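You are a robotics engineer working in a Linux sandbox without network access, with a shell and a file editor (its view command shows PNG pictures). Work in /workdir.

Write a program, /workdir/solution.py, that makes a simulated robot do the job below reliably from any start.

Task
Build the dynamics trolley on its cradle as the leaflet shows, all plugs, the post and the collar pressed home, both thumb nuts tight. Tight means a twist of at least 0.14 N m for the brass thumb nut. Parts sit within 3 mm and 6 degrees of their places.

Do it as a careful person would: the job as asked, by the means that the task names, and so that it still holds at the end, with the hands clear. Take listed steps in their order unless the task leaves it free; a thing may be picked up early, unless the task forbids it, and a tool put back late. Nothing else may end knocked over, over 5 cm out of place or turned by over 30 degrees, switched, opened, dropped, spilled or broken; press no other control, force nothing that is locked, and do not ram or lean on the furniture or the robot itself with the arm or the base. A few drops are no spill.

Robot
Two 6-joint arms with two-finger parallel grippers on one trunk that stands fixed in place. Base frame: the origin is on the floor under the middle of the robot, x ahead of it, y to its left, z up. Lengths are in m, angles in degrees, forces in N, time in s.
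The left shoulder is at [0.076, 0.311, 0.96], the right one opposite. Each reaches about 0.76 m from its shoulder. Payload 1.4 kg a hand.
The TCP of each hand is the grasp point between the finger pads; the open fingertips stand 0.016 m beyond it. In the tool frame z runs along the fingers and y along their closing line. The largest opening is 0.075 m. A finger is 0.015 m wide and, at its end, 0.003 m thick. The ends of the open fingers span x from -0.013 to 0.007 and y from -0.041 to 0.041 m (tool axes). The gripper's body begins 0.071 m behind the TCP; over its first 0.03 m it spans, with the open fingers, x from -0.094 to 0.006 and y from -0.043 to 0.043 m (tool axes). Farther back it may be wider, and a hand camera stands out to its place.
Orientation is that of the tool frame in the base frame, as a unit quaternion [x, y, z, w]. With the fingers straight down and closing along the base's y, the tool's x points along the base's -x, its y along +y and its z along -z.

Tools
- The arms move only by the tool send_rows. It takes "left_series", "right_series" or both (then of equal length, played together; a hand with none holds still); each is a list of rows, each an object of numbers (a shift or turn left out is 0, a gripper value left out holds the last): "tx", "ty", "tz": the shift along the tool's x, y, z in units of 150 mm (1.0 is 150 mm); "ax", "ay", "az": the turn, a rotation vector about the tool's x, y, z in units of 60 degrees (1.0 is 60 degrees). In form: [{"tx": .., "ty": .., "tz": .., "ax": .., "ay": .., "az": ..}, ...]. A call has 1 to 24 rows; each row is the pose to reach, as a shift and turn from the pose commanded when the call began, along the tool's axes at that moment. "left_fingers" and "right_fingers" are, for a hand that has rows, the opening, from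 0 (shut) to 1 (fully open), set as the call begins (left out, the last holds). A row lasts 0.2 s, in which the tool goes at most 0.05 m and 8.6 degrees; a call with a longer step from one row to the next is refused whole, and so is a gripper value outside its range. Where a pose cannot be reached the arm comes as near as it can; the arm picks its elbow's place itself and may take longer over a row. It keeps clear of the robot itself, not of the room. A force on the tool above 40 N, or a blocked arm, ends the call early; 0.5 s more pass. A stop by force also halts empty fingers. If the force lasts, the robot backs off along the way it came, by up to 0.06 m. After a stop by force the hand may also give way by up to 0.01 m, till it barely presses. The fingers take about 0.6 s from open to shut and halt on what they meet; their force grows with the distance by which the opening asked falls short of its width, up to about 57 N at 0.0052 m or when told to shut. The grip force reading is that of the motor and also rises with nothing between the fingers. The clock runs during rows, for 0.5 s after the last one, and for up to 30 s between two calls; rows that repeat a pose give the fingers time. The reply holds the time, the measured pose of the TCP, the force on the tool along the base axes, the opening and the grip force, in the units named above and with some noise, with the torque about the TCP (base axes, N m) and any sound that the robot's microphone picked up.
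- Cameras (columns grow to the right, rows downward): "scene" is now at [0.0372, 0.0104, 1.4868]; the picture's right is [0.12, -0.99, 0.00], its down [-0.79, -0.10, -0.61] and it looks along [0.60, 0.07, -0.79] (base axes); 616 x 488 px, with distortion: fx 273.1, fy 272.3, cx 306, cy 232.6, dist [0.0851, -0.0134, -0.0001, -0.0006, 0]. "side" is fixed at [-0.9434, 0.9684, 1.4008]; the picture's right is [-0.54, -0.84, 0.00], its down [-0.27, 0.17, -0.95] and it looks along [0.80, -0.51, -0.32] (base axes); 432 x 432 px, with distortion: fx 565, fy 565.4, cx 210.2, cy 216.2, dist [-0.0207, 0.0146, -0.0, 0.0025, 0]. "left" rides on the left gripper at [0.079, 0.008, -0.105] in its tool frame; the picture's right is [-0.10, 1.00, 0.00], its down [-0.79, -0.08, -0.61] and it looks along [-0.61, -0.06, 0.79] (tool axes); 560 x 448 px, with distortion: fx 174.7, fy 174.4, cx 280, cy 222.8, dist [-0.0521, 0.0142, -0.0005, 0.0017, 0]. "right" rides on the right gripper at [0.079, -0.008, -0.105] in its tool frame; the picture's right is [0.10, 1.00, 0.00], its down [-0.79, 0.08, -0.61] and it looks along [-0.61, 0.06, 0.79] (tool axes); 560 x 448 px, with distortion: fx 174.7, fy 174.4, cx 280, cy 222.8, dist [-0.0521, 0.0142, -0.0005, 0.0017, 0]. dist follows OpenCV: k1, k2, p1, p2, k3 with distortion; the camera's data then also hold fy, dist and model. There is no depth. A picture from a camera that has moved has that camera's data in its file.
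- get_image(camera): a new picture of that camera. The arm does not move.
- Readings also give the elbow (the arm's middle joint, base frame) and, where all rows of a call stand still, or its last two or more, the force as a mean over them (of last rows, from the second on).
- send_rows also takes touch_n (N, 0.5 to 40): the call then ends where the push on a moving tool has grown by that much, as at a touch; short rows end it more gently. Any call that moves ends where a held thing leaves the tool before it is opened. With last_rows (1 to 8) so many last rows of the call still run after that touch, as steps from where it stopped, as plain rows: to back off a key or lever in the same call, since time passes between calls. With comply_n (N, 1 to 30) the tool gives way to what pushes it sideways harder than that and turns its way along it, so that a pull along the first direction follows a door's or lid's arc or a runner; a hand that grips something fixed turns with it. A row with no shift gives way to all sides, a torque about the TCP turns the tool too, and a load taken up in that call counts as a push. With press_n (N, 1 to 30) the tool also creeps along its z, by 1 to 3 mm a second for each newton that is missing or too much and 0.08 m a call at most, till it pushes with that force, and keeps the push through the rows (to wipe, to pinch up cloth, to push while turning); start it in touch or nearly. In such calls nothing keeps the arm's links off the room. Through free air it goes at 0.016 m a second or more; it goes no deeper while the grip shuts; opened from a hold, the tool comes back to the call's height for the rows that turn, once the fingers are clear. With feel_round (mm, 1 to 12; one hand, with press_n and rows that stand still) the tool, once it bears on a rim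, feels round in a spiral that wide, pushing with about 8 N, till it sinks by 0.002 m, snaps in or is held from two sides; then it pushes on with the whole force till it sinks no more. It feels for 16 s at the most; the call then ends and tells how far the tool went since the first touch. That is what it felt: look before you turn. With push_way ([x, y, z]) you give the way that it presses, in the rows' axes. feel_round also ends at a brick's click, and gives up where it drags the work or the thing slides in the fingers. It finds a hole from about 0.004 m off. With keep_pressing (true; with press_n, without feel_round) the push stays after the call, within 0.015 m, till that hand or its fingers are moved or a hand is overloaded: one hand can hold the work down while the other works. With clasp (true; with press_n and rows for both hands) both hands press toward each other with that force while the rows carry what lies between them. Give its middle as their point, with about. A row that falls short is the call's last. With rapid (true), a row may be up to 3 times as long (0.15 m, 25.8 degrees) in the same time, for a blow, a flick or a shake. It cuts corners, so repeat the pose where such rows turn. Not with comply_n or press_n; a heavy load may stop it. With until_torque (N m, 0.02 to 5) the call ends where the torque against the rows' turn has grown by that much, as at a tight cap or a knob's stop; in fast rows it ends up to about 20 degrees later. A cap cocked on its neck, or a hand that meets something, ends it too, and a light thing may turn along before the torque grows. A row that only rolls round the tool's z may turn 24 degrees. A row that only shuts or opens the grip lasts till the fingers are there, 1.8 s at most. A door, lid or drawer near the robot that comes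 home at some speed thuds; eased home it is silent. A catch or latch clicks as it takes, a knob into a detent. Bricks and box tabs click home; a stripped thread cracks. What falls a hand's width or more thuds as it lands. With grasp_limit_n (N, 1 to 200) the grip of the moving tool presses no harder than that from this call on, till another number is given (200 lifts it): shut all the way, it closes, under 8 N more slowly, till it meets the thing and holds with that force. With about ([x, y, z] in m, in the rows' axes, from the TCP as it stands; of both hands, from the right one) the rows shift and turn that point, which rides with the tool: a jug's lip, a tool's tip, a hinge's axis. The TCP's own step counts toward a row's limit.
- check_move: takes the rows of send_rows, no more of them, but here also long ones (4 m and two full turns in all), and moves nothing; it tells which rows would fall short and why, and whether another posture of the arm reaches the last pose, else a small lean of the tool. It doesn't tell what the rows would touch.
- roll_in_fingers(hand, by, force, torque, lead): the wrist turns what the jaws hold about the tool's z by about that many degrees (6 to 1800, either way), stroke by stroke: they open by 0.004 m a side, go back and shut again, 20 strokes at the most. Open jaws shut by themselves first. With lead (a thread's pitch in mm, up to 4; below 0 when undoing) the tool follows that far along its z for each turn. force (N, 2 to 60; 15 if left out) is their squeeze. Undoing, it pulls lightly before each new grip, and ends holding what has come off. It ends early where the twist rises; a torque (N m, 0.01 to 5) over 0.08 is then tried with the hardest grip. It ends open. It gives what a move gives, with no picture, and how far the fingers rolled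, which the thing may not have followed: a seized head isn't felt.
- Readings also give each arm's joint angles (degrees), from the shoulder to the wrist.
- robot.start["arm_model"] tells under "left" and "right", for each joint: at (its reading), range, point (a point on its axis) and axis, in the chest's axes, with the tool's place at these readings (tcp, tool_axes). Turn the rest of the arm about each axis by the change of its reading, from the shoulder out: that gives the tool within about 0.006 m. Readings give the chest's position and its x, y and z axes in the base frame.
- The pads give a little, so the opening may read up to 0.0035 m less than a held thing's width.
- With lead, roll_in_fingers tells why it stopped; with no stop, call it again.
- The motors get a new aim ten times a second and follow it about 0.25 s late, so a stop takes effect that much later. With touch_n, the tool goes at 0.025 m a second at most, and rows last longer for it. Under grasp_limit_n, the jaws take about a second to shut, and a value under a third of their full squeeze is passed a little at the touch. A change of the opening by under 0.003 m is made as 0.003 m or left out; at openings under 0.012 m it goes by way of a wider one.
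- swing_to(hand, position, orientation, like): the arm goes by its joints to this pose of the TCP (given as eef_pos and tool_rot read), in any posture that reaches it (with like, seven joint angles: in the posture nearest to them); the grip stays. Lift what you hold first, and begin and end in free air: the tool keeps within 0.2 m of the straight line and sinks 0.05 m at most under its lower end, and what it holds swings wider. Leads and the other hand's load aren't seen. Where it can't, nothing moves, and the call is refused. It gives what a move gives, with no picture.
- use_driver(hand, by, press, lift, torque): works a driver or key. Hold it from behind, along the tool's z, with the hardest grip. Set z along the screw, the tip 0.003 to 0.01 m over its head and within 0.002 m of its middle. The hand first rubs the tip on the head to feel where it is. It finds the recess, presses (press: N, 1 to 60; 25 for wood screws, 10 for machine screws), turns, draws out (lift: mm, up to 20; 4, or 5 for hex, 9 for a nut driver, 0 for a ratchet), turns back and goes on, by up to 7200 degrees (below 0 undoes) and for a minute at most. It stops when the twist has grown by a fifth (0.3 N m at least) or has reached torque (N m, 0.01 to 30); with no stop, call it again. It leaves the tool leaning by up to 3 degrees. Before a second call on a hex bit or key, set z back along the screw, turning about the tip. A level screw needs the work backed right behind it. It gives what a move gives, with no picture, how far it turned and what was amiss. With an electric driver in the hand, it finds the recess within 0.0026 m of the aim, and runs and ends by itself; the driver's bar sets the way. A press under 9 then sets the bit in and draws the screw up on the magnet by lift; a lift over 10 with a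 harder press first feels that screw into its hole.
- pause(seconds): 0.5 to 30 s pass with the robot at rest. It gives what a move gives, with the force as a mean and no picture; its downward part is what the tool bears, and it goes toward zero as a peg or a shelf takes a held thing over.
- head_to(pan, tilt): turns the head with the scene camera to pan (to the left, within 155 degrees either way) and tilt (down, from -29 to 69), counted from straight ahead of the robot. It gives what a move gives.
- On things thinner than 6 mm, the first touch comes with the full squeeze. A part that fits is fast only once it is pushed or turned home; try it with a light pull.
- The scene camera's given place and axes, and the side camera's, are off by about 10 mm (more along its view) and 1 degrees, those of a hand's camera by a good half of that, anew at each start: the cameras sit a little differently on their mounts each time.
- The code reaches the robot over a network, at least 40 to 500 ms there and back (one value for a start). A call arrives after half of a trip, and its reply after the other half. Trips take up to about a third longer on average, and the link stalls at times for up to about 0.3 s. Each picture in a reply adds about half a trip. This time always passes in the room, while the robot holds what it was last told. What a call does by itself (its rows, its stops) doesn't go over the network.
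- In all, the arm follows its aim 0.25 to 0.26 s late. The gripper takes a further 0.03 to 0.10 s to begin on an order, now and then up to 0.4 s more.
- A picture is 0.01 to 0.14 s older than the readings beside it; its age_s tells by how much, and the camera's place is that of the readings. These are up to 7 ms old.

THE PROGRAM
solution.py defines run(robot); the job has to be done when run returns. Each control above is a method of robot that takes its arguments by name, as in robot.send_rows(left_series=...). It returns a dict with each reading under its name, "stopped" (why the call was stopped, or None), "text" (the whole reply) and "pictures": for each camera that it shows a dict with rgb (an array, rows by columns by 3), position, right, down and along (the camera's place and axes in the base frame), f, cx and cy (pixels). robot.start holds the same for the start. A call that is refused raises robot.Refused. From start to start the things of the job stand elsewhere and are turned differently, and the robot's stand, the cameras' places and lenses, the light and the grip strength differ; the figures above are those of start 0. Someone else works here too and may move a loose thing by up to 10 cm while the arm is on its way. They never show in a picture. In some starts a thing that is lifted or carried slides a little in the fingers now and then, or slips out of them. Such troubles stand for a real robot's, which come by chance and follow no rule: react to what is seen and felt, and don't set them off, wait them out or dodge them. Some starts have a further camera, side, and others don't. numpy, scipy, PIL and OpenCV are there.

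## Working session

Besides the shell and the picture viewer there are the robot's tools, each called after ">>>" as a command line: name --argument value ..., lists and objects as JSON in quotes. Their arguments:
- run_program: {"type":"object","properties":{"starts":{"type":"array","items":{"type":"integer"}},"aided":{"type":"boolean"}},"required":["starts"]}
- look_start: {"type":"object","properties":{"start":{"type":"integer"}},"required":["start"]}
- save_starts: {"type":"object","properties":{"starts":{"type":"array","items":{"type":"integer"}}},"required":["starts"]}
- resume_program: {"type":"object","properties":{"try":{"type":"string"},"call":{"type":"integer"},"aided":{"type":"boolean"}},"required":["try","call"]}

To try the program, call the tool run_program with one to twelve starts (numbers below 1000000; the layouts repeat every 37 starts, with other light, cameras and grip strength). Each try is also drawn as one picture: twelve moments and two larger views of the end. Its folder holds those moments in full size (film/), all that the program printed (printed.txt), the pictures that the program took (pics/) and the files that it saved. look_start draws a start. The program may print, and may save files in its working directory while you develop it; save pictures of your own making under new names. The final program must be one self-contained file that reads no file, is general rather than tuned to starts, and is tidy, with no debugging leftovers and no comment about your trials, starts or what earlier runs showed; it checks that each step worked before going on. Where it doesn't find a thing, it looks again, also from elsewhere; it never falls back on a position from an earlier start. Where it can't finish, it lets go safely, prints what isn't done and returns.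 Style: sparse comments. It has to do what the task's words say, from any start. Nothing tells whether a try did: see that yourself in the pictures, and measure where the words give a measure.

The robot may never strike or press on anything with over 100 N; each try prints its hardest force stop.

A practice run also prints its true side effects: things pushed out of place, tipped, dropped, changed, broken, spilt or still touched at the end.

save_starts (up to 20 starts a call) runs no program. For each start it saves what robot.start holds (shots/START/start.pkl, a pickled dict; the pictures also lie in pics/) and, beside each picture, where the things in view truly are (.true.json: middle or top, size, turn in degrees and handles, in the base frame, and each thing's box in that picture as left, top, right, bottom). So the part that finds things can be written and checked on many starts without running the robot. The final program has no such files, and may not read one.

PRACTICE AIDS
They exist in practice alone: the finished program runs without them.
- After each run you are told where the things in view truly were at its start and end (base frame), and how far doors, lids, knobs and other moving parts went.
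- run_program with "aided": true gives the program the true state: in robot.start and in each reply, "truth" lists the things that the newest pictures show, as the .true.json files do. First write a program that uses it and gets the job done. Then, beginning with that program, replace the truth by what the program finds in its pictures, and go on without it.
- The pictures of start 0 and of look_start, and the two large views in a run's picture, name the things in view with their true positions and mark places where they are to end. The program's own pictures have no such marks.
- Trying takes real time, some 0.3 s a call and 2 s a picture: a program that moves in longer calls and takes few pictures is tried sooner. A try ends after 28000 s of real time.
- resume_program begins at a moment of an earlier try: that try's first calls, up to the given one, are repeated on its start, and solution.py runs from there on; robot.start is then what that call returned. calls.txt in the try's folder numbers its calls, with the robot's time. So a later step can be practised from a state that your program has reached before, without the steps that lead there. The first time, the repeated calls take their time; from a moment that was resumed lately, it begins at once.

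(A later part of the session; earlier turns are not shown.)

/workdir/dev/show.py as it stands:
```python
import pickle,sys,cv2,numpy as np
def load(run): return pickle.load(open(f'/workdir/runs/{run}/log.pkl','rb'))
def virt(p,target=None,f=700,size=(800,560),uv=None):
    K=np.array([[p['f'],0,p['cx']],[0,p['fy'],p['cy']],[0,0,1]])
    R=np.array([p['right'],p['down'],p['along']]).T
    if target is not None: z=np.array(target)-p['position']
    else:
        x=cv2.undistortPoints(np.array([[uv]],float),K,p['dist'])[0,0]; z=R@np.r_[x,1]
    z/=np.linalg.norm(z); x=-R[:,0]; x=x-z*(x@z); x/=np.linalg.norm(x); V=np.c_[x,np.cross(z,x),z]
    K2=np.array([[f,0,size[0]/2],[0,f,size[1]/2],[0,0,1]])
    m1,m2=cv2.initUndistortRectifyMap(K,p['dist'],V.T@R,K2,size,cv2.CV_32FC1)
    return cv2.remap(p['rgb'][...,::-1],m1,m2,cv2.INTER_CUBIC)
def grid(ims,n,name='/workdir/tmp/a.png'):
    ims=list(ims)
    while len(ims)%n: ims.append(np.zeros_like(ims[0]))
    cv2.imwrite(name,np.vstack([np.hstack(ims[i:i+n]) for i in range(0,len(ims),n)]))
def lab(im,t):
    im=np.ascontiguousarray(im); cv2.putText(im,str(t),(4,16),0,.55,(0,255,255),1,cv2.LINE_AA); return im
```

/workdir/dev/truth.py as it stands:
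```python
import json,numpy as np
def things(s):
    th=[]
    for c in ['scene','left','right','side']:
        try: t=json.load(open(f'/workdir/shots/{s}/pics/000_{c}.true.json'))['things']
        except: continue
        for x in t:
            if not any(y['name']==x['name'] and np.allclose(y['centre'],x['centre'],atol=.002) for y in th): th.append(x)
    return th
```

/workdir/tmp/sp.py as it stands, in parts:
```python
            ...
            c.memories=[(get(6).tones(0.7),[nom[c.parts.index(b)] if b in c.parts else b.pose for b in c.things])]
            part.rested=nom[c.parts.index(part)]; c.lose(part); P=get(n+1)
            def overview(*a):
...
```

```bash
cd /workdir && cat dev/lib.py dev/go.py dev/build.py
```

```text
import sys,os,pickle,time,glob,traceback,json
sys.path.insert(0,'/workdir/dev')
for _f in sorted(glob.glob(os.environ.get('SRC','/workdir/src')+'/*.py')): exec(compile(open(_f).read(),_f,'exec'))
np.set_printoptions(precision=2,suppress=True,linewidth=170)
from show import grid,lab
from truth import things
def overlay(pic,cam,bodies,wanted,scale=3,box=None,flip=True):
    im=cv2.resize(np.clip(pic.rgb[...,::-1],0,255).astype(np.uint8),None,fx=scale,fy=scale,interpolation=cv2.INTER_CUBIC)
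    o=Outline(pic,cam,[(b.shape,b.pose) for b in bodies],[bodies.index(b) for b in wanted],3)
    if len(o.uv):
        for (u,v),m in zip((o.uv+.5)*scale-.5,o.match()): cv2.circle(im,(int(u*16),int(v*16)),13,(0,255,0) if m>.3 else (255,0,255),-1,cv2.LINE_AA,4)
    if box: im=im[box[1]*scale:box[3]*scale,box[0]*scale:box[2]*scale]
    return cv2.rotate(im,cv2.ROTATE_180) if flip else im
class Rec:
    """Records all calls."""
    def __init__(s,robot,n=0): pickle.dump(robot.start,open("start.pkl","wb")); s.robot=robot; s.start=robot.start; s.Refused=robot.Refused; s.log=[]; s.n=n; s.t=0; s.truth=s.last_truth=None
    def __getattr__(s,name):
        if name.startswith('__'): raise AttributeError(name)
        def f(**k):
            r=getattr(s.robot,name)(**k); s.n+=1; s.t=r.get('time_s',s.t)
            with open('calls.pkl','ab') as fh: pickle.dump((s.n,name,k,{a:b for a,b in r.items() if a!='pictures'}),fh)
            if r.get('pictures'):
                os.makedirs('raw',exist_ok=True); pickle.dump(r,open(f'raw/{s.n:04d}.pkl','wb'))
            if 'truth' in r: s.last_truth=r['truth']
            if 'truth' in r and name=='get_image': s.truth=r['truth']
            return r
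        return f
    def save(s): pickle.dump(s.start,open('start.pkl','wb'))
def calls(d):
    out={}
    with open(d+'/calls.pkl','rb') as f, contextlib.suppress(EOFError):
        while 1: n,*r=pickle.load(f); out[n]=r
    return out
class Replay:
    Refused=RuntimeError
    def __init__(s,run): s.start,s.log=pickle.load(open(glob.glob(f'/workdir/runs/{run}/log.pkl')[0],'rb')); s.i=0; s.n=0; s.t=0; s.truth=s.last_truth=None
    def __getattr__(s,name):
        if name.startswith('__'): raise AttributeError(name)
        def f(**k):
            n,nm,kk,r=s.log[s.i]; assert nm==name,(n,nm,name); s.i+=1; s.n=n; s.t=r.get('time_s',s.t)
            if 'truth' in r: s.last_truth=r['truth']
            if 'truth' in r and name=='get_image': s.truth=r['truth']
            return r
        return f
def dump(c,name):
    r=c.robot; c.robot=None
    try:
        class P(pickle.Pickler):
            def persistent_id(s,o):
                for k,v in c.kinds.items():
                    if o is v: return ('kind',k)
                    if o is v.shape: return ('shape',k)
                if o is c.kinds: return ('kinds',0)
                if isinstance(o,type) and globals().get(o.__name__) is o: return ('cls',o.__name__)
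        for h in c.hands: h.picture._tones={}
        P(open(name,'wb')).dump(c)
    finally: c.robot=r
def load(name,robot=None):
    kinds=make_kinds()
    class U(pickle.Unpickler):
        def persistent_load(s,p): return globals()[p[1]] if p[0]=='cls' else kinds if p[0]=='kinds' else kinds[p[1]] if p[0]=='kind' else kinds[p[1]].shape
    c=U(open(name,'rb')).load(); c.robot=robot; return c
def fmt(v,n=1): return '['+' '.join(f'{x:.{n}f}' for x in np.ravel(v))+']'
def six(d): return fmt(d[:3])+fmt(np.degrees(d[3:]))
NAMES={'wheel set':'wheel set','ballast block':'ballast','trolley deck':'deck','brass mass':'brass mass','red mass':'red mass','timing card':'card','axle keeper':'keeper','brass thumb nut':'nut','mass post':'post','grip collar':'collar','card clip':'clip','red buffer':'buffer','tow hitch':'tow eye'}
def talkative(base):
    class Dev(base):
        def say(s,*a): print(f'#{s.robot.n} {s.robot.t:.0f}s',*a,flush=True)
        def call(s,control,**k):
            r=super().call(control,**k)
            extra=[l for l in r['text'].split('\n') if l.strip() and not l.startswith(('time_s','left_','right_','chest','head')) and 'joints allow' not in l]
            extra=[l for l in extra if not l.startswith('stops so far')]
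            if extra: s.say('   TEXT',' | '.join(extra)[:400],fmt(max((h.force for h in s.hands),key=norm)))
            return r
        def look(s,hand,*wanted):
            sc=super().look(hand,*wanted); s.compare()
            if wanted:
                p=s.current if s.current in wanted else None; first=wanted[0]
                if p or not (s.current and s.holder(s.current)): s.say(f'  look {hand.name[0]}',first.name,f'{sc.get(first,9):.2f}',*([p.name,f'{sc.get(p,9):.2f}'] if p else []))
                s.picture(hand,p or s.current or first,wanted)
            return sc
        def true(s,part,ref=None):
            ts=[t for t in s.robot.last_truth or [] if NAMES.get(t['name'])==part.name]
            if not ts: return 'T?'
            t=min(ts,key=lambda t:norm(np.array(t['centre'])*1000-part.middle))
            return 'T'+fmt(np.array(t['centre'])*1000-(part.middle if ref is None else ref))+f"/{t['tilt']}"
        def state(s,part):
            o=s.offset(part); h=s.holder(part)
            return fmt(o[0])+f'{o[1]:.0f} '+s.true(part,apply(part.carrier.pose@part.place,part.shape.centre))+(' F'+fmt(h.force,0) if h else '')
        def locate(s,part,eyes,*a):
            before=part.local.copy(); t=time.time(); r=super().locate(part,eyes,*a)
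            if getattr(s,'mute',0): s.say('    scan',f'{r:.2f}',s.true(part)); return r
            s.say('  locate',''.join(e.name[0] for e in eyes),f'{r:.2f}','moved',six(unstep(inv(before)@part.local)),s.true(part),f'{time.time()-t:.0f}s' if time.time()-t>4 else '')
            for e in eyes: s.picture(e,part,list(dict.fromkeys(s.family(s.cradle)+[part])),e.pn)
            return r
        def take_picture(s,hand):
            r=super().take_picture(hand)
            if hand: hand.pn=s.robot.n
            return r
        def sink(s,part,h):
            if h<part.travel: s.say('  ready',s.state(part))
            super().sink(part,h); s.say('  sunk',s.state(part))
        def has_entered(s,part):
            r=super().has_entered(part); s.say('ENTER',part.name,r,s.state(part),'lean',round(np.degrees(np.arccos(np.clip(-s.holder(part).pose[2,2],-1,1))))); return r
        def sweep(s,part,*a):
            n=s.robot.n; super().sweep(part,*a)
            if s.robot.n>n: s.say('  swept',s.robot.n-n,s.state(part))
        def zigzag(s,part,*a):
            n=s.robot.n; super().zigzag(part,*a); s.say('  zigzag',s.robot.n-n,s.state(part))
        def gauge(s,part):
            r=super().gauge(part); s.say('  gauge',f'{r:.1f}',s.state(part)); return r
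        def lower_home(s,part):
            r=super().lower_home(part); s.say('HOME',part.name,r,s.state(part)); return r
        def push(s,hand,force,point):
            super().push(hand,force,point)
            if norm(force)>8: s.say('  press',fmt(force,0),s.state(s.current),fmt(hand.force,0))
        def press_home(s,part):
            r=super().press_home(part); s.say('HOME',part.name,part.snapped,s.state(part)); return r
        def review(s,part,eyes):
            r=super().review(part,eyes); s.say('REVIEW',part.name,f'{r:.2f}',s.state(part)); return r
        def poke(s,part,*a):
            s.say('POKE',part.name); return super().poke(part,*a)
        def follow(s,hand,path,*a,**k):
            try: super().follow(hand,path,*a,**k)
            except Trouble: s.say('FOLLOW',fmt(np.degrees(path[-1])),fmt(np.degrees(hand.q-path[-1]))); raise
        def persist(s,what,action):
            def act(attempt):
                try: return action(attempt)
                except Exception as e:
                    s.say('TROUBLE',type(e).__name__,e,'<'.join(f.name+str(f.lineno) for f in traceback.extract_tb(e.__traceback__)[::-1] if 'lib.py' not in f.filename)); raise
            return super().persist(what,act)
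        def mount(s,name,*a):
            super().mount(name,*a); s.say('DONE',len(STEPS)-len(s.todo),name,f'cpu {time.process_time():.0f}')
            try: dump(s,f's{s.robot.n}.pkl')
            except Exception as e: s.say('no dump',repr(e))
        def draw_out(s,part):
            if part.forced: s.say('DRAW OUT',part.name)
            super().draw_out(part)
        def compare(s):
            told=s.__dict__.setdefault('_told',{})
            for t in s.robot.truth or []:
                ps=[p for p in s.parts if p.name==NAMES.get(t['name'])]
                if ps and all(p.found for p in ps) and s.robot.n>14:
                    d=min((np.array(t['centre'])*1000-apply(p.pose,p.shape.centre) for p in ps),key=norm)
                    if norm(d)>9 and norm(told.get(t['name'],0)-d)>6: s.say('  TRUTH',t['name'],fmt(d,0),t['centre'],t['yaw'],t['tilt']); told[t['name']]=d
        def settle(s,hand,*a,**k):
            n=s.robot.n; r=super().settle(hand,*a,**k)
            if r>1: s.say(f'  settle {r:.2f} in',s.robot.n-n)
            return r
        def picture(s,hand,p,wanted,n=None):
            n=n or s.robot.n
            os.makedirs('ov',exist_ok=True)
            uv=hand.picture.project(apply(inv(hand.camera.pose),apply(p.pose,p.shape.centre)))
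            u,v=np.clip(uv,(90,70),hand.picture.size-(90,70)).astype(int)
            try: cv2.imwrite(f'ov/{n:04d}.jpg',lab(overlay(hand.picture,hand.camera.pose,s.bodies(),list(wanted),3,(u-90,v-70,u+90,v+70)),f'{n} {hand.name[0]} {p.name}'))
            except Exception as e: print(e)
        def twists(s,*a):
            out=[]
            try:
                for t in super().twists(*a): out.append(t); yield t
            finally: s.say('  twists',fmt(out,2),a[1].turned,f'{a[0].opening:.1f}')
        def strokes(s,*a):
            h,g=super().strokes(*a); s.say('STROKES',h.name,len(g),round(np.degrees(np.arccos(np.clip(-g[0,2,2],-1,1))))); return h,g
        def close_on(s,part,grip,*a):
            try: super().close_on(part,grip,*a)
            finally: s.say('  closed',f'{grip.hand.opening:.1f}/{grip.width:.1f}',six(unstep(inv(part.pose@grip.pose)@grip.hand.pose)))
        def plan(s,part,*a):
            t=time.time(); r=super().plan(part,*a); s.focus=part
            lean=lambda T:round(np.degrees(np.arccos(np.clip(-T[2,2],-1,1))))
            s.say('PLAN',part.name,f'{r[0]:.1f}',[(g.hand.name[0],round(float(g.width)),lean(part.pose@g.pose)) for g in r[1] or []],f'{time.time()-t:.0f}s'); return r
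        def rel(s,a,b):
            ts={NAMES.get(t['name']):t for t in s.robot.last_truth or []}
            if a not in ts or b not in ts: return 'R?'
            return 'R'+fmt((np.array(ts[a]['centre'])-ts[b]['centre'])*1000)+f" tilt {ts[a]['tilt']} yaw {ts[a]['yaw']}/{ts[b]['yaw']}"
        def shift_board(s,way,whim):
            b=s.knob.parent; before=b.pose; s.say('SHIFT',fmt(way,0))
            super().shift_board(way,whim); s.say('SHIFTED',six(unstep(inv(before)@b.pose)),'off',six(unstep(inv(s.cradle.pose@b.place)@b.pose)))
        def examine(s,card):
            before=card.local.copy(); s.mute=True
            try: super().examine(card)
            finally: s.mute=False
            s.say('EXAMINE moved',six(unstep(inv(before)@card.local)),s.true(card),'tilt',round(np.degrees(np.arccos(card.pose[2,2]))),f'{s.showing(card,s.hands):.2f}')
            for e in s.hands: s.picture(e,card,[card]+s.hands,e.pn)
        def centre(s,card,eyes):
            s.say('CENTRE',s.state(card),s.rel('card','clip')); super().centre(card,eyes); s.say('CENTRED',s.state(card),s.rel('card','clip'))
        def confirm(s,part,*a):
            try: super().confirm(part,*a)
            finally:
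                if part.name=='card': s.say('CARD',s.state(part),s.rel('card','clip'))
        def mind_pins(s,part,views):
            before=part.local.copy(); super().mind_pins(part,views); s.say('  pins',part.name,'flipped' if angle(before,part.local)>90 else 'kept')
        def square_up(s,part):
            before=part.pose; super().square_up(part); s.say('  square',six(unstep(inv(before)@part.pose)))
        def inspect(s,part,spot):
            r=super().inspect(part,spot); s.say('inspect',part.name,fmt(spot),f'{r:.2f}',six(unstep(part.pose))); return r
    Dev.__qualname__=Dev.__name__='Dev'; globals()['Dev']=Dev
    return Dev
def sheet(run,ns,cols=3):
    d=glob.glob(f'/workdir/runs/{run}*')[0]
    fs=[f for f in sorted(glob.glob(d+'/ov/*.jpg')) if int(f[-8:-4]) in ns]
    grid([cv2.imread(f) for f in fs],cols)
import contextlib
TOP=globals().get('Builder') or Turner
def refresh(c):
    c.cradle.shape=cradle_shape(); c.chassis.shape=chassis_shape(); c.table.shape,c.room.shape=room_shapes(*c.cradle.pose[:2,3])
    for b,(extras,_) in zip(c.boards,BOARDS): b.shape=Shape(BOARD,*extras)
@contextlib.contextmanager
def quiet():
    with open('log.txt','w') as f, contextlib.redirect_stdout(f): yield
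    print(''.join(open('log.txt').readlines()[-1:])[:200])
def zoom(run,ns,cols=3,crop=(120,90,420,330),s=1):
    d=glob.glob(f'/workdir/runs/{run}*')[0]; ims=[]
    for n in ns:
        im=cv2.imread(f'{d}/ov/{n:04d}.jpg')[crop[1]:crop[3],crop[0]:crop[2]]; ims.append(lab(cv2.resize(im,None,fx=s,fy=s,interpolation=cv2.INTER_AREA if s<1 else cv2.INTER_CUBIC),n))
    grid(ims,cols)
class Again:
    """Replays a recorded run; raises Halt at call `until`."""
    Refused=type('Refused',(Exception,),{})
    class Halt(BaseException): pass
    def __init__(s,run,n=0,until=10**9):
        s.d=glob.glob(f'/workdir/runs/{run}')[0]; s.log=calls(s.d); s.n=n; s.t=0; s.until=until; s.truth=s.last_truth=None
        s.start=pickle.load(open(s.d+'/start.pkl','rb')) if os.path.exists(s.d+'/start.pkl') else None
    def __getattr__(s,name):
        if name.startswith('__'): raise AttributeError(name)
        def f(**k):
            if s.n>=s.until or s.n+1 not in s.log: raise s.Halt
            s.n+=1; nm,kk,r=s.log[s.n]; assert nm==name,(s.n,nm,name)
            if name=='get_image': r=pickle.load(open(f'{s.d}/raw/{s.n:04d}.pkl','rb'))
            s.t=r.get('time_s',s.t)
            if 'truth' in r: s.last_truth=r['truth']
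            if 'truth' in r and name=='get_image': s.truth=r['truth']
            return r
        return f
"""python3 dev/go.py FIRST LAST [RUN CALL]: writes a dev solution.py"""
import sys,glob
a,b=sys.argv[1:3]
if len(sys.argv)>3:
    d=glob.glob(f'/workdir/runs/{sys.argv[3]}*')[0]
    init=f"r=Rec(robot,{sys.argv[4]}); c=load('{d}/s{sys.argv[4]}.pkl',r); refresh(c)"; first='pass'
else: init='r=Rec(robot); c=Dev(r)'; first="c.persist('survey',lambda a:c.survey()); c.say('surveyed'); dump(c,f's{r.n}.pkl')"
open('/workdir/solution.py','w').write(f'''import sys; sys.path.insert(0,'/workdir/dev')
from lib import *
Dev=talkative(TOP)
def run(robot):
    {init}
    with quiet():
        try:
            {first}
            for k in range({a},{b}):
                c.mount(*STEPS[k]); c.say('DONE',k,STEPS[k][0]); dump(c,f's{{r.n}}.pkl')
            c.persist('board',c.put_back); c.park(); c.say('END')
        except Exception: traceback.print_exc(file=sys.stdout); dump(c,f'x{{r.n}}.pkl')
    r.save()
''')
"""python3 dev/build.py [dbg]: joins src/*.py into solution.py; dbg adds the recorder and the log"""
import glob,sys,re
parts=[open(f).read().strip('\n') for f in sorted(glob.glob('/workdir/src/*.py'))]
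text='\n\n\n'.join(parts)+'\n'
if len(sys.argv)>1:
    lib=open('/workdir/dev/lib.py').read(); show=open('/workdir/dev/show.py').read()
    def cut(s,a,b): return s[s.index(a):s.index(b)]
    lab=re.search(r'def lab\(.*?(?=\ndef |\Z)',show,re.S).group(0)
    text+='\n\nimport sys,os,pickle,time,traceback\n'+lab+'\n'+cut(lib,'def overlay','def calls')+cut(lib,'def dump','def load')+cut(lib,'def fmt','def sheet')+'''
_run=run; Builder=talkative(Builder)
def run(robot):
    with open('log.txt','w') as f, contextlib.redirect_stdout(f):
        try: _run(Rec(robot))
        except Exception: traceback.print_exc(file=sys.stdout)
    print(''.join(l for l in open('log.txt') if not l.startswith('#'))[-1200:])
'''
open('/workdir/solution.py','w').write(text)
```

```bash
cd /workdir && sed -n 272,350p src/j_build.py; cat src/k_turn.py
```

```text
                outline = Outline(other.picture, tools[k] @ other.camera.local, scene, wanted)
                mine = outline.body == wanted[-1]
                near = ~mine & (norm(outline.points - point) < 60)
                found.append((merits[k] * np.sqrt(mine.sum() * near.sum()) * lengths[k] ** 0.5, k))
                if len(found) == 10:
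                    break
        for _, k in sorted(found, reverse=True):
            path = self.route(other, other.joints(tools[k]), 0)
            if path:
                self.follow(other, path)
                return [other]
        return []

    def examine(self, part):
        """Shows a held part to the other hand's camera in free air, since it may have slid or swung between the pads."""
        hand = self.holder(part)
        spot = at(max(self.cradle.pose[0, 3] - 150, 330), 40 * hand.side, 950)
        tools = np.array([spot @ turn(EY, 180 - pitch) for pitch in range(0, 61, 15)])
        tool = tools[hand.room(tools).argmax()]
        self.travel(hand, tool)
        eyes = [hand] + self.watch(hand, part, tool, [hand])
        for eye in eyes:
            self.look(eye, *self.on_table(), self.other(eye))
        before, fits = self.belief.save(), []
        for swing in range(-75, 76, 15) if part.kind.thin else (-10, 0, 10):
            self.belief.restore(before)
            guess = at(z=10) @ turn(EY, swing) @ at(z=-10) @ part.local, spread((3, 0.1, 3), (0.2, 7, 0.2))
            fits.append((self.locate(part, eyes, [guess], hand.pose) - 0.001 * abs(swing), self.belief.save()))
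        self.belief.restore(max(fits, key=lambda fit: fit[0])[1])
        self.study(eyes, part)

    def offset(self, part):
        """The part's shift off its seat along the world's axes, and its angle to it."""
        seats = part.carrier.pose @ part.place @ part.kind.same
        seat = seats[np.argmax((seats[:, :3, :3] * part.pose[:3, :3]).sum((1, 2)))]
        turned = rotvec(seat[:3, :3].T @ part.pose[:3, :3])
        return part.pose[:3, 3] - seat[:3, 3], np.degrees(norm(turned[:2] if part.kind.round else turned))

    def height(self, part):
        return self.offset(part)[0][2]

    def lengthwise(self, part):
        return abs(self.offset(part)[0] @ part.carrier.pose[:3, 0])

    def is_started(self, part):
        shift, degrees = self.offset(part)
        return norm(shift[:2]) < 5 and degrees < 20 and shift[2] < part.travel - 2.3

    def is_home(self, part):
        shift, degrees = self.offset(part)
        if part.kind.thin and self.lengthwise(part) > 2.3:
            return False
        return norm(shift[:2]) < 4 and degrees < 6 and shift[2] < (1.5 if part.kind.pressed else 3)

    def release(self, part):
        hand = self.holder(part)
        part.attach(part.carrier)
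        self.let_go(hand)

    def insert(self, part):
        """Carries a held part to its seat and works it in; returns the hands that have it in view."""
        hand, grip = self.holder(part), self.grip_on(part)
        stand = Stand(self, hand, part, part.carrier.pose @ part.place, grip.pose[None], np.array([grip.width]), part.travel + 10, 1, True)
        cost, tool = stand.best(0)
        if cost == np.inf:
            raise Trouble(f'the {part.name} cannot be set in with this grip')
        part.place = inv(part.carrier.pose) @ tool @ part.local
        self.travel(hand, at(z=part.travel + 17) @ tool)
        eyes = [hand] + self.watch(hand, part, tool, self.family(part.carrier))
        self.study(eyes, part, *self.family(self.cradle))
        for _ in (self.tip_in if part.kind.corner.any() else self.peck)(part, eyes):
            if self.has_entered(part):
                if part.kind.pressed:
                    return self.press_home(part)
                if self.lower_home(part):
                    if part.kind.thin:
                        self.centre(part, eyes)
                    return eyes
            self.lift_off(part)
class Turner(Fitter):
    """Screws the thumb nuts down."""

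    THREAD, FULL_TURN, NOTCH = 5.8, 2150, 15
    # The twist is taken well over the 0.14 N m that are asked, since the joints feel it only roughly.
    SQUEEZE, TIGHT = 42, 0.22

    def strokes(self, nut, seat):
        """A hand, and its grips in the seat's frame along the longest clockwise stroke that it can make."""
        poses, widths, costs, *_ = nut.kind.grips
        chosen = np.flatnonzero((poses[:, 2, 2] < -0.3) & (costs < costs.min() + 1))
        best, count = (-np.inf, None, None), len(nut.kind.same)
        for hand in self.hands:
            stand = Stand(self, hand, nut, seat, poses[chosen], widths[chosen] + 4, 6, 1)
            for n, i in enumerate(chosen):
                ring = np.tile(stand.costs[n], 2)
                for first, length in itertools.product(range(count), range(4, 12)):
                    merit = length - 1.5 * ring[first:first + length].max() - 2 * costs[i]
                    if merit > best[0]:
                        tools = stand.tools[n, (first + np.arange(length)[::-1]) % count]
                        gap = self.gaps(tools, hand_points(hand.name, widths[i] + PLAY + 4), 6.5, [nut]).min()
                        steady = np.abs(np.diff(hand.joints(tools), axis=0)).max() < 1
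                        merit -= 0.7 * (6.5 - gap)
                        if steady and gap > 2.5 and merit > best[0]:
                            best = merit, hand, inv(seat) @ tools
        if best[1] is None:
            raise Trouble('no hand can turn the nut')
        return best[1:]

    def nut_place(self, nut, turned):
        return at(z=-self.THREAD * min(turned / self.FULL_TURN, 1)) @ nut.place

    def arc(self, hand, nut, grips, advance):
        """Joint angles along a stroke, which follows the thread and bears down a little."""
        places = [self.nut_place(nut, nut.turned + advance * k) for k in range(len(grips))]
        return [hand.nearest(T) for T in at(z=-0.5) @ nut.carrier.pose @ np.array(places) @ grips]

    def twists(self, hand, nut, path):
        """Makes a stroke by half notches and yields the clockwise twist that the joints give at each."""
        for before, q in zip(path, path[1:]):
            for half in np.linspace(before, q, 5)[1:].reshape(2, 2, 6):
                self.follow(hand, list(half), free=False)
                yield (hand.torque + np.cross(hand.pose[:3, 3] - nut.pose[:3, 3], hand.force) / 1000)[2]

    def tighten(self, nut):
        hand, grips = self.strokes(nut, nut.carrier.pose @ self.nut_place(nut, np.inf))
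        width, sweep = nut.kind.grips.widths[0], self.NOTCH * (len(grips) - 1)
        first = Grip(hand, grips[0], width + 4)
        self.advance(nut, first, self.approach(nut, first), 0)

        def rewind():
            self.relax(hand, width + PLAY + 4)
            self.follow(hand, self.arc(hand, nut, grips, 0)[-2::-1], free=False)

        def take_hold():
            nut.local = self.nut_place(nut, nut.turned)
            if nut.turned % 500 < sweep:
                self.look(hand, *self.surroundings(nut))
            tool = nut.pose @ grips[0]
            self.settle(hand, tool, apply(tool, (0, 0, 12)), spread(1.3, 2), 3)
            self.shut(hand, nut, width, self.SQUEEZE)

        while nut.turned + sweep < self.FULL_TURN:
            take_hold()
            self.follow(hand, self.arc(hand, nut, grips, self.NOTCH)[1:], free=False)
            nut.turned += sweep
            rewind()
        # Strokes with open fingers tell how much of the twist is the joints' own friction.
        idle = []
        for _ in range(2):
            idle.append(list(self.twists(hand, nut, self.arc(hand, nut, grips, 0))))
            rewind()
        felt, limit, tight = [0], nut.turned + sweep + 450, False
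        while nut.turned < limit and not tight:
            take_hold()
            for twist, friction in zip(self.twists(hand, nut, self.arc(hand, nut, grips, self.NOTCH)), np.mean(idle, 0)):
                nut.turned += self.NOTCH / 2
                felt.append(twist - friction)
                tight = np.mean(felt[-2:]) > self.TIGHT + 0.08 * (nut.turned < self.FULL_TURN + 20)
                if tight:
                    break
            else:
                rewind()
        self.let_go(hand)
        nut.put(nut.carrier, self.nut_place(nut, np.inf), spread((0.3, 0.3, 2.5), 0.5))
        self.look(hand, *self.family(self.cradle))
        left = self.height(nut) + self.THREAD
        if not tight or left > 2.5:
            nut.turned = self.FULL_TURN * np.clip(1 - left / self.THREAD, 0, 0.9)
            raise Trouble('the nut is not tight')
        nut.put(nut.carrier, self.nut_place(nut, np.inf), spread(0.3, 0.5))
```

```bash
cd /workdir/tmp && sed -i 's/^Dev=talkative(TOP)/Dev=talkative(TOP); Solid.glint=0/' sp.py && sed -i 's/part.rested=nom\[c.parts.index(part)\]; c.lose(part)/part.rested=nom[c.parts.index(part)]; part.missed=[]; c.lose(part)/' sp.py && OMP_NUM_THREADS=1 python3 sp.py 2>&1 | tail -30
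```

```text
036_start148 128 ballast ['[413 640]', '[520 526]', '[491 628]', '[521 634]'] | old ['ballast [536.0 544.0 758.0] True [509.0 508.9 776.3][29.1 -111.8 -109']
036_start149 529 nut ['[311 -323]', '[311 -290]', '[248 172]', '[446 -617]'] | old ['nut [311.0 -320.0 758.0] True [307.8 -315.7 762.6][0.5 0.5 38.4]']
037_start188 208 ballast ['[521 415]', '[510 488]', '[521 385]', '[539 439]'] | old ['ballast [524.0 427.0 758.0] False [0.0 -0.0 -1260.2][-0.0 -0.0 -0.0]']
037_start216 363 buffer ['[554 -305]', '[583 -286]', '[578 -323]', '[584 -293]'] | old ['buffer [581.0 -293.0 758.0] True [565.3 -283.3 770.2][14.7 17.4 -82.6']
039_start235 1647 post ['[413 -602]', '[337 -520]', '[410 -632]', '[443 -611]'] | old ['post [785.0 -149.0 758.0] 0.00 [796.6 -164.8 745.5][-58.6 -69.2 -20.8']
039_start246 440 nut ['[317 -289]'] | old []
039_start254 376 deck ['[502 303]', '[615 275]', '[502 302]', '[502 302]'] | old ['deck [611.0 175.0 758.0] 0.50 [587.7 158.0 775.3][121.1 -131.4 5.6]']
```

View /workdir/tmp/a.png

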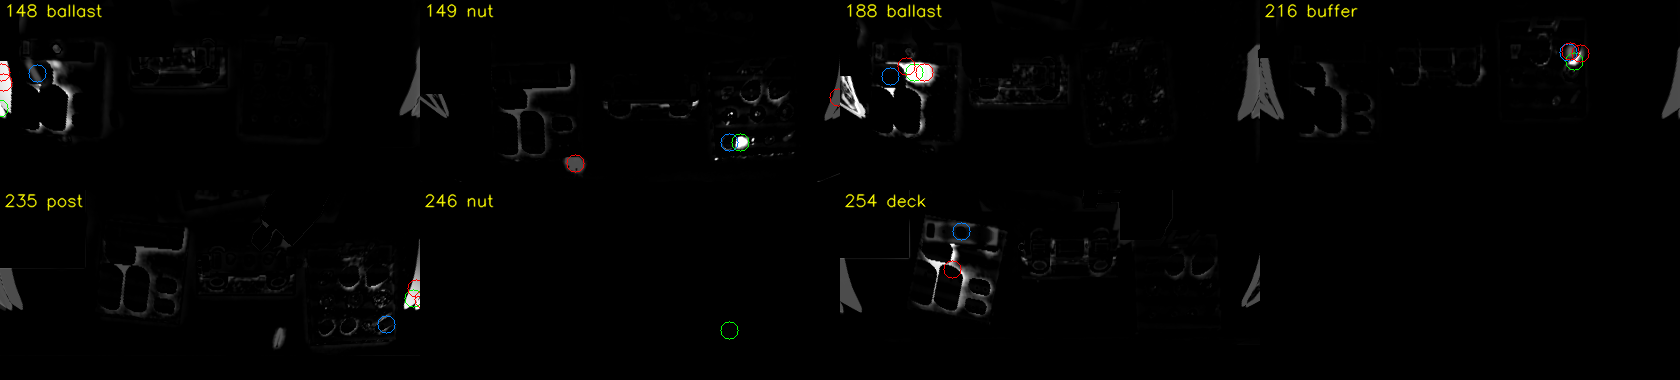

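```bash
cd /workdir && cat src/c_view.py src/f_hand.py && grep -n "def cast" -A32 src/a_geom.py
```

```text
def tone(rgb):
    """Log brightness and two log colour ratios; their differences ignore exposure and tint."""
    log = np.log(rgb + np.float32(14))
    return log @ np.array([[0.2, 0.9, -0.45], [0.25, -0.9, -0.45], [0.1, 0, 0.9]], np.float32)


def likeness(tones, colour):
    return np.exp(-0.5 * (((tones - tone(np.array(colour))) / (0.25, 0.16, 0.22)) ** 2).sum(-1))


def lookup(image, uv):
    flat = np.asarray(uv, np.float32).reshape(-1, 2)
    padded = np.zeros((len(flat) // 512 * 512 + 512, 2), np.float32)
    padded[:len(flat)] = flat
    out = cv2.remap(image, padded.reshape(-1, 512, 2), None, cv2.INTER_LINEAR, borderMode=cv2.BORDER_REPLICATE)
    return out.reshape(len(padded), -1)[:len(flat)].reshape(uv.shape[:-1] + (-1,))


class Picture:
    def __init__(self, data):
        self.rgb = np.asarray(data['rgb'], np.float32)
        self.f = np.array([data['f'], data.get('fy', data['f'])])
        self.middle = np.array([data['cx'], data['cy']])
        self.dist = np.array(data.get('dist', np.zeros(5)), float)
        self.size = np.array(self.rgb.shape[1::-1])
        self.stated = at(*np.array(data['position']) * 1000)
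        self.stated[:3, :3] = Rotation.from_matrix(np.c_[data['right'], data['down'], data['along']]).as_matrix()
        self._tones = {}

    def tones(self, blur):
        if blur not in self._tones:
            self._tones[blur] = tone(cv2.GaussianBlur(self.rgb, (0, 0), blur))
        return self._tones[blur]

    def project(self, points):
        """Pixels of points in the camera's frame."""
        z = np.maximum(points[..., 2], 1e-3)
        x, y = np.clip(points[..., 0] / z, -3, 3), np.clip(points[..., 1] / z, -3, 3)
        k1, k2, p1, p2, k3 = self.dist
        r2 = x * x + y * y
        s = np.minimum(r2, 5.0 if self.f[0] < 200 else 2.6)
        gain = 1 + s * (k1 + s * (k2 + s * k3))
        u = x * gain + 2 * p1 * x * y + p2 * (r2 + 2 * x * x)
        v = y * gain + 2 * p2 * x * y + p1 * (r2 + 2 * y * y)
        return np.stack([u, v], -1) * self.f + self.middle

    def rays(self, uv):
        K = np.array([[self.f[0], 0, self.middle[0]], [0, self.f[1], self.middle[1]], [0, 0, 1]])
        xy = cv2.undistortPoints(np.asarray(uv, float).reshape(-1, 1, 2), K, self.dist)[:, 0]
        return unit(np.c_[xy, np.ones(len(xy))])

    def slopes(self, camera, points):
        """Pixels of world points, and their change with a shift of the points."""
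        local = apply(inv(camera), points)
        uv = self.project(local)
        return uv, np.stack([self.project(local + 0.01 * e) - uv for e in camera[:3, :3]], -1) * 100

    def inside(self, uv, margin=3):
        return ((uv > margin) & (uv < self.size - 1 - margin)).all(-1)


class Outline:
    """The visible colour edges of some of the bodies, as a camera should show them."""

    def __init__(self, picture, camera, bodies, wanted, spacing=2.0, width=1.6):
        eye, back = camera[:3, 3], inv(camera)
        parts = []
        for b in wanted:
            shape, T = bodies[b]
            sight = shape.points - apply(inv(T), eye)
            facing = np.einsum('nkj,nj->nk', shape.faces, sight) < 0
            k = np.flatnonzero(np.where(shape.finish[shape.owner, 1] > 0, facing.any(1), facing[:, 0] != facing[:, 1]))
            local = apply(back @ T, shape.points[k])
            seen = (local[:, 2] > 15) & picture.inside(picture.project(local))
            k, local = k[seen], local[seen]
            ahead = picture.project(local + 0.01 * shape.tangents[k] @ (back @ T)[:3, :3].T)
            run = np.cumsum(norm(ahead - picture.project(local)) * 100 * shape.length[k]) / spacing
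            k = k[np.diff(np.floor(run), prepend=0) > 0]
            out = unit(np.cross(shape.tangents[k], sight[k]))
            out *= np.sign((out * shape.faces[k].sum(1)).sum(1))[:, None]
            R = T[:3, :3].T
            parts.append((np.full(len(k), b), shape.owner[k], *shape.finish[shape.owner[k]].T,
                          apply(T, shape.points[k]), shape.tangents[k] @ R, out @ R))
        body, owner, shiny, shade, points, tangents, out = map(np.concatenate, zip(*parts))
        uv, slope = picture.slopes(camera, points)
        along = unit(np.einsum('nij,nj->ni', slope, tangents))
        normal = np.c_[-along[:, 1], along[:, 0]]
        rate = np.einsum('ni,nij,nj->n', normal, slope, out)
        normal *= np.sign(rate)[:, None]
        offsets = np.array([-width, -0.4, 0.4, width])[:, None, None] / np.maximum(np.abs(rate), 0.05)[:, None]
        hit, solid, colour = cast(eye, unit(points + offsets * out - eye).reshape(-1, 3), bodies)
        hit, solid, colour = hit.reshape(4, -1), solid.reshape(4, -1), colour.reshape(4, -1, 3)
        inner, outer = 0.4 * colour[0] + 0.6 * colour[1], 0.6 * colour[2] + 0.4 * colour[3]
        keep = (hit[1] == body) & (solid[1] == owner) & (colour[:, :, 0] >= 0).all(0)
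        # At its rim a shiny piece shows what lies behind it, dimmed.
        mirrors = shiny > 0
        inner[mirrors] = 0.78 * outer[mirrors]
        keep &= np.where(mirrors, outer.mean(1) > 90, norm(tone(np.abs(colour[2])) - tone(np.abs(colour[1]))) + shade > 0.17)
        self.picture = picture
        self.body, self.points, self.shade = body[keep], points[keep], shade[keep].astype(np.float32)
        self.uv, self.slope, self.normal = uv[keep], slope[keep], normal[keep]
        self.inner, self.outer = inner[keep], outer[keep]
        self.contrast = tone(self.outer.astype(np.float32)) - tone(self.inner.astype(np.float32))

    def motion(self):
        """How each edge point's pixel follows a twist of its body about the world's origin."""
        return np.concatenate([self.slope, np.cross(self.points[:, None], self.slope)], 2)

    def contrasts(self, uv, blur, reach, pick=slice(None)):
        """The contrasts that the picture has at uv, and the nearest ones that the edges could have."""
        tones, shift = self.picture.tones(blur), self.normal[pick] * reach
        found = lookup(tones, uv + shift) - lookup(tones, uv - shift)
        wanted = np.broadcast_to(self.contrast[pick], found.shape).copy()
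        wanted[..., 0] += np.clip(found[..., 0] - wanted[..., 0], -self.shade[pick], self.shade[pick])
        return found, wanted

    def match(self, uv=None, blur=0.7, reach=1.5, pick=slice(None)):
        """Per edge point, from 1 where the picture has the expected contrast down to -1."""
        found, wanted = self.contrasts(self.uv[pick] if uv is None else uv, blur, reach, pick)
        squares = np.einsum('...i,...i->...', found, found) + np.einsum('...i,...i->...', wanted, wanted)
        return 2 * np.einsum('...i,...i->...', found, wanted) / (squares + 0.004 + 0.04 * self.shade[pick])

    def measure(self, uv, reach):
        """How far each edge lies from uv along its normal, in pixels, and a weight for that."""
        s = np.arange(-reach - 1.0, reach + 1.01, 0.5)
        side = np.c_[self.normal[:, 1], -self.normal[:, 0]][:, None] * 0.7
        line = uv[:, None] + s[:, None] * self.normal[:, None]
        rgb = sum(lookup(self.picture.rgb, line + k * side) for k in (-1, 0, 1)) / 3
        darker = self.contrasts(uv, 0.7, reach + 0.5)[1][:, :1] - self.contrast[:, :1]
        inner = (self.inner + 14) * np.exp(-darker / 0.55) - 14
        change, grey = self.outer - inner, unit(self.outer + inner)
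        way = change - 0.6 * grey * (change * grey).sum(1, keepdims=True)
        profile = np.einsum('nsc,nc->ns', rgb, way / ((way * change).sum(1, keepdims=True) + 1))
        rise = profile[:, 2:] - profile[:, :-2]
        mid = rise[:, 1:-1]
        peak = (mid >= rise[:, :-2]) & (mid >= rise[:, 2:])
        k = np.argmax(peak * np.minimum(mid, 0.6) * np.exp(-0.5 * (s[2:-2] / reach) ** 2), 1)
        n = np.arange(len(k))
        a, b, c = rise[n, k], rise[n, k + 1], rise[n, k + 2]
        offset = s[k + 2] + 0.25 * np.clip((a - c) / np.minimum(a - 2 * b + c, -1e-6), -1, 1)
        weight = peak[n, k] * np.clip(b / 0.2, 0, 1) * np.clip(b * norm(change) / 14, 0, 1)
        return offset, weight * np.clip(self.match(uv + offset[:, None] * self.normal) * 2, 0, 1)
EASE = 12


class Hand:
    """One arm. Its joints trail their aim by their friction, and they and its base truly stand off their readings."""

    STIFFNESS = np.array([66, 66, 66, 9.5, 9.5, 9.5]) * 1000
    DRIFT = np.radians([0.17, 0.17, 0.2, 0.4, 0.35, 0.3])
    SCATTER = np.radians([0.07, 0.08, 0.09, 0.07, 0.06, 0.06])

    def __init__(self, belief, name, start):
        self.belief, self.name, self.side = belief, name, 1 if name == 'left' else -1
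        self.chain = Chain(start['arm_model'][name], np.array(start['chest position']))
        self.parent, self.local = None, np.zeros(15)
        self.slot = belief.enrol(self, np.r_[np.radians([0.6, 0.8, 0.8, 3.5, 3.5, 3.5]), self.DRIFT, 3.5, 3.5, 3.5])
        # The readings are about right at the fingertips in a middle posture, whatever the joints' errors.
        middle = at(380, 300 * self.side, 830) @ turn(EY, 180)
        self.shifts = np.c_[-self.chain.jacobian(self.chain.solve(middle), middle[:3, 3])[:3], np.zeros((3, 6)), np.eye(3)]
        self.q = np.radians(start[name + '_joint angles'])[self.chain.used]
        self.read(start)
        self.picture = Picture(start['pictures'][name])
        self.mount = inv(self.chain.pose(self.q)) @ self.picture.stated
        self.camera = Body(belief, name, None, self, self.mount, spread((3.5, 3.5, 7), 0.5))
        self.aim, self.synced, self.asked = self.q, False, self.opening
        self.drag, self.trim = np.radians([0.22, 0.22, 0.17, 0.4, 0.55, 0.6]), np.radians([-0.08, -0.17, -0.1, 0, 0, 0])
        self.stiction = np.radians([0, 0.35, 0.25, 0.15, 0.1, 0.2])
        self.held, self.width, self.emptied, self._cache = None, 0, False, (None, None)
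        self.home = self.chain.solve(at(290, 450 * self.side, 980) @ turn(EY, 180))

    @property
    def error(self):
        return self.local[:6] + self.local[6:12]

    @property
    def base(self):
        return at(*self.shifts @ self.local)

    @property
    def pose(self):
        key = np.r_[self.q, self.local]
        if not np.array_equal(key, self._cache[0]):
            self._cache = key, self.pose_at(self.q)
        return self._cache[1]

    @property
    def bias(self):
        """How far off the aim has to lie for the joints to bear no load but what the hand carries."""
        if not self.held or self.held.parent is not self:
            return self.trim
        return self.trim + self.held.kind.weight * self.jacobian(self.held.middle)[2] / self.STIFFNESS

    @property
    def shape(self):
        return hand_shape(self.name, round(self.opening * 4) / 4)

    def loosen(self):
        """Allows for the bending of a loaded arm."""
        own = self.slot.start + np.arange(6, 12)
        self.belief.cover[own, own] += (2.5 * self.DRIFT) ** 2

    def nudge(self, change):
        self.local = self.local + change

    def twists(self):
        out = np.zeros((6, len(self.belief.cover)))
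        out[:, self.slot] = np.c_[np.tile(self.jacobian(np.zeros(3)), 2), np.zeros((6, 3))] + np.eye(6, 3) @ self.shifts
        return out

    def jacobian(self, point):
        return self.chain.jacobian(self.q + self.error, point - self.base[:3, 3])

    def joints(self, T):
        return self.chain.solve(inv(self.base) @ T) - self.error

    def pose_at(self, q):
        return self.base @ self.chain.pose(q + self.error)

    def room(self, T, ease=0):
        return self.chain.room(self.joints(T), ease)

    def nearest(self, T):
        """Joint angles for a pose, or for the nearest one within reach."""
        if self.room(T, EASE) >= 1.5:
            return self.joints(T)

        def miss(q):
            return unstep(inv(T) @ self.pose_at(q)) * np.repeat([1, 120], 3)

        low, high = self.chain.bounds(EASE)
        return least_squares(miss, np.clip(self.q, low + 0.03, high - 0.03), bounds=(low + 0.026, high - 0.026)).x

    def read(self, reply):
        """Takes a reply's readings; the tool's pose and the elbow refine the rounded joint angles."""
        def value(key):
            return np.array(reply[f'{self.name}_{key}'])

        q = np.radians(value('joint angles'))[self.chain.used]
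        T, points, axes = self.chain.frames(q)
        J = self.chain.jacobian(q, T[:3, 3])
        elbow = np.cross(axes, points[2] - points).T * (np.arange(6) < 2)
        gap = np.r_[np.zeros(6), (value('eef_pos') * 1000 - T[:3, 3]) / 0.08, (value('elbow') * 1000 - points[2]) / 0.15,
                    rotvec(Rotation.from_quat(value('tool_rot')).as_matrix() @ T[:3, :3].T) / 9e-4]
        A = np.vstack([np.eye(6) / 6e-4, J[:3] / 0.08, elbow / 0.15, J[3:] / 9e-4])
        self.moved_to(q + np.linalg.lstsq(A, gap, rcond=None)[0])
        self.opening, self.force, self.torque = float(value('opening')) * 1000, value('ft_force'), value('ft_torque')

    def moved_to(self, q):
        """Part of the arm's error changes with its posture, and is forgotten as it moves."""
        keep = np.exp(-np.degrees(np.abs(q - self.q).max()) / 25)
        own, cover = self.slot.start + np.arange(6, 12), self.belief.cover
        cover[own] *= keep
        cover[:, own] *= keep
        cover[own, own] += (1 - keep ** 2) * self.DRIFT ** 2
        self.q, self.local = q, self.local * np.repeat([1, keep, 1], (6, 6, 3))

    def friction(self, q):
        """How far each joint trails its aim; that grows with the weight it bears."""
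        T, points, axes = self.chain.frames(q)
        middles = np.array([points[1:3].mean(0), points[2:4].mean(0), points[4], apply(T, (-30, 0, -100))])
        torques = (np.cross(middles - points[:, None], EZ) * axes[:, None]).sum(2)
        borne = np.arange(4) >= np.array([0, 0, 1, 2, 3, 3])[:, None]
        return self.drag + 0.11 * np.abs(torques * borne @ (9.8, 11.8, 7.8, 8.8)) / self.STIFFNESS

    def lead(self, path):
        """Aims that draw the joints along a path against their friction."""
        aims, last = [], self.q
        pull = np.clip((self.aim - self.bias - self.q) / self.friction(self.q), -1, 1)
        for q in path:
            pull = np.clip(pull + (q - last) / np.radians(0.08), -1, 1)
            aims.append(q + self.bias + pull * self.friction(q))
            last = q
        return aims

    def spheres(self, q):
        """Middles of balls of radius 42 that cover the arm's links."""
        points = apply(self.base, self.chain.frames(q + self.error)[1])
        return np.vstack([points[0]] + [np.linspace(points[j], points[j + 1], n) for j, n in ((1, 7), (2, 7), (3, 3))])
191:def cast(origin, rays, bodies):
192-    """For each ray the first hit among (shape, pose) pairs: body, solid and colour, as lit from above."""
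193-    depth = np.full(len(rays), np.inf)
194-    body, solid = np.full((2, len(rays)), -1)
195-    colour = np.full((len(rays), 3), -1.0)
196-    for b, (shape, T) in enumerate(bodies):
197-        o = (origin - T[:3, 3]) @ T[:3, :3]
198-        c = shape.centre - o
199-        chosen = np.arange(len(rays))
200-        if c @ c > shape.radius ** 2:
201-            chosen = np.flatnonzero(rays @ (T[:3, :3] @ c) > np.sqrt(c @ c - shape.radius ** 2))
202-            if not len(chosen):
203-                continue
204-        d = rays[chosen] @ T[:3, :3]
205-        c = shape.centres - o
206-        reach = (c * c).sum(1) - shape.radii ** 2
207-        near = c @ d.T > np.where(reach > 0, np.sqrt(np.abs(reach)), -np.inf)[:, None]
208-        for k in np.flatnonzero(near.any(1)):
209-            planes = shape.solids[k].planes
210-            rate = planes[:, :3] @ d[near[k]].T
211-            t = -(planes[:, :3] @ o + planes[:, 3])[:, None] / np.where(rate == 0, 1e-12, rate)
212-            entries = np.where(rate < 0, t, -np.inf)
213-            enter = entries.max(0)
214-            i = chosen[near[k]]
215-            hit = (enter > 0) & (enter < np.where(rate < 0, np.inf, t).min(0)) & (enter < depth[i])
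216-            i, light = i[hit], 0.79 + 0.28 * (planes[entries[:, hit].argmax(0), :3] @ T[2, :3])
217-            light *= 1 + shape.solids[k].glint * (1 - T[2, 2] ** 2)
218-            depth[i], body[i], solid[i], colour[i] = enter[hit], b, k, shape.colours[k] * light[:, None]
219-    return body, solid, colour
```

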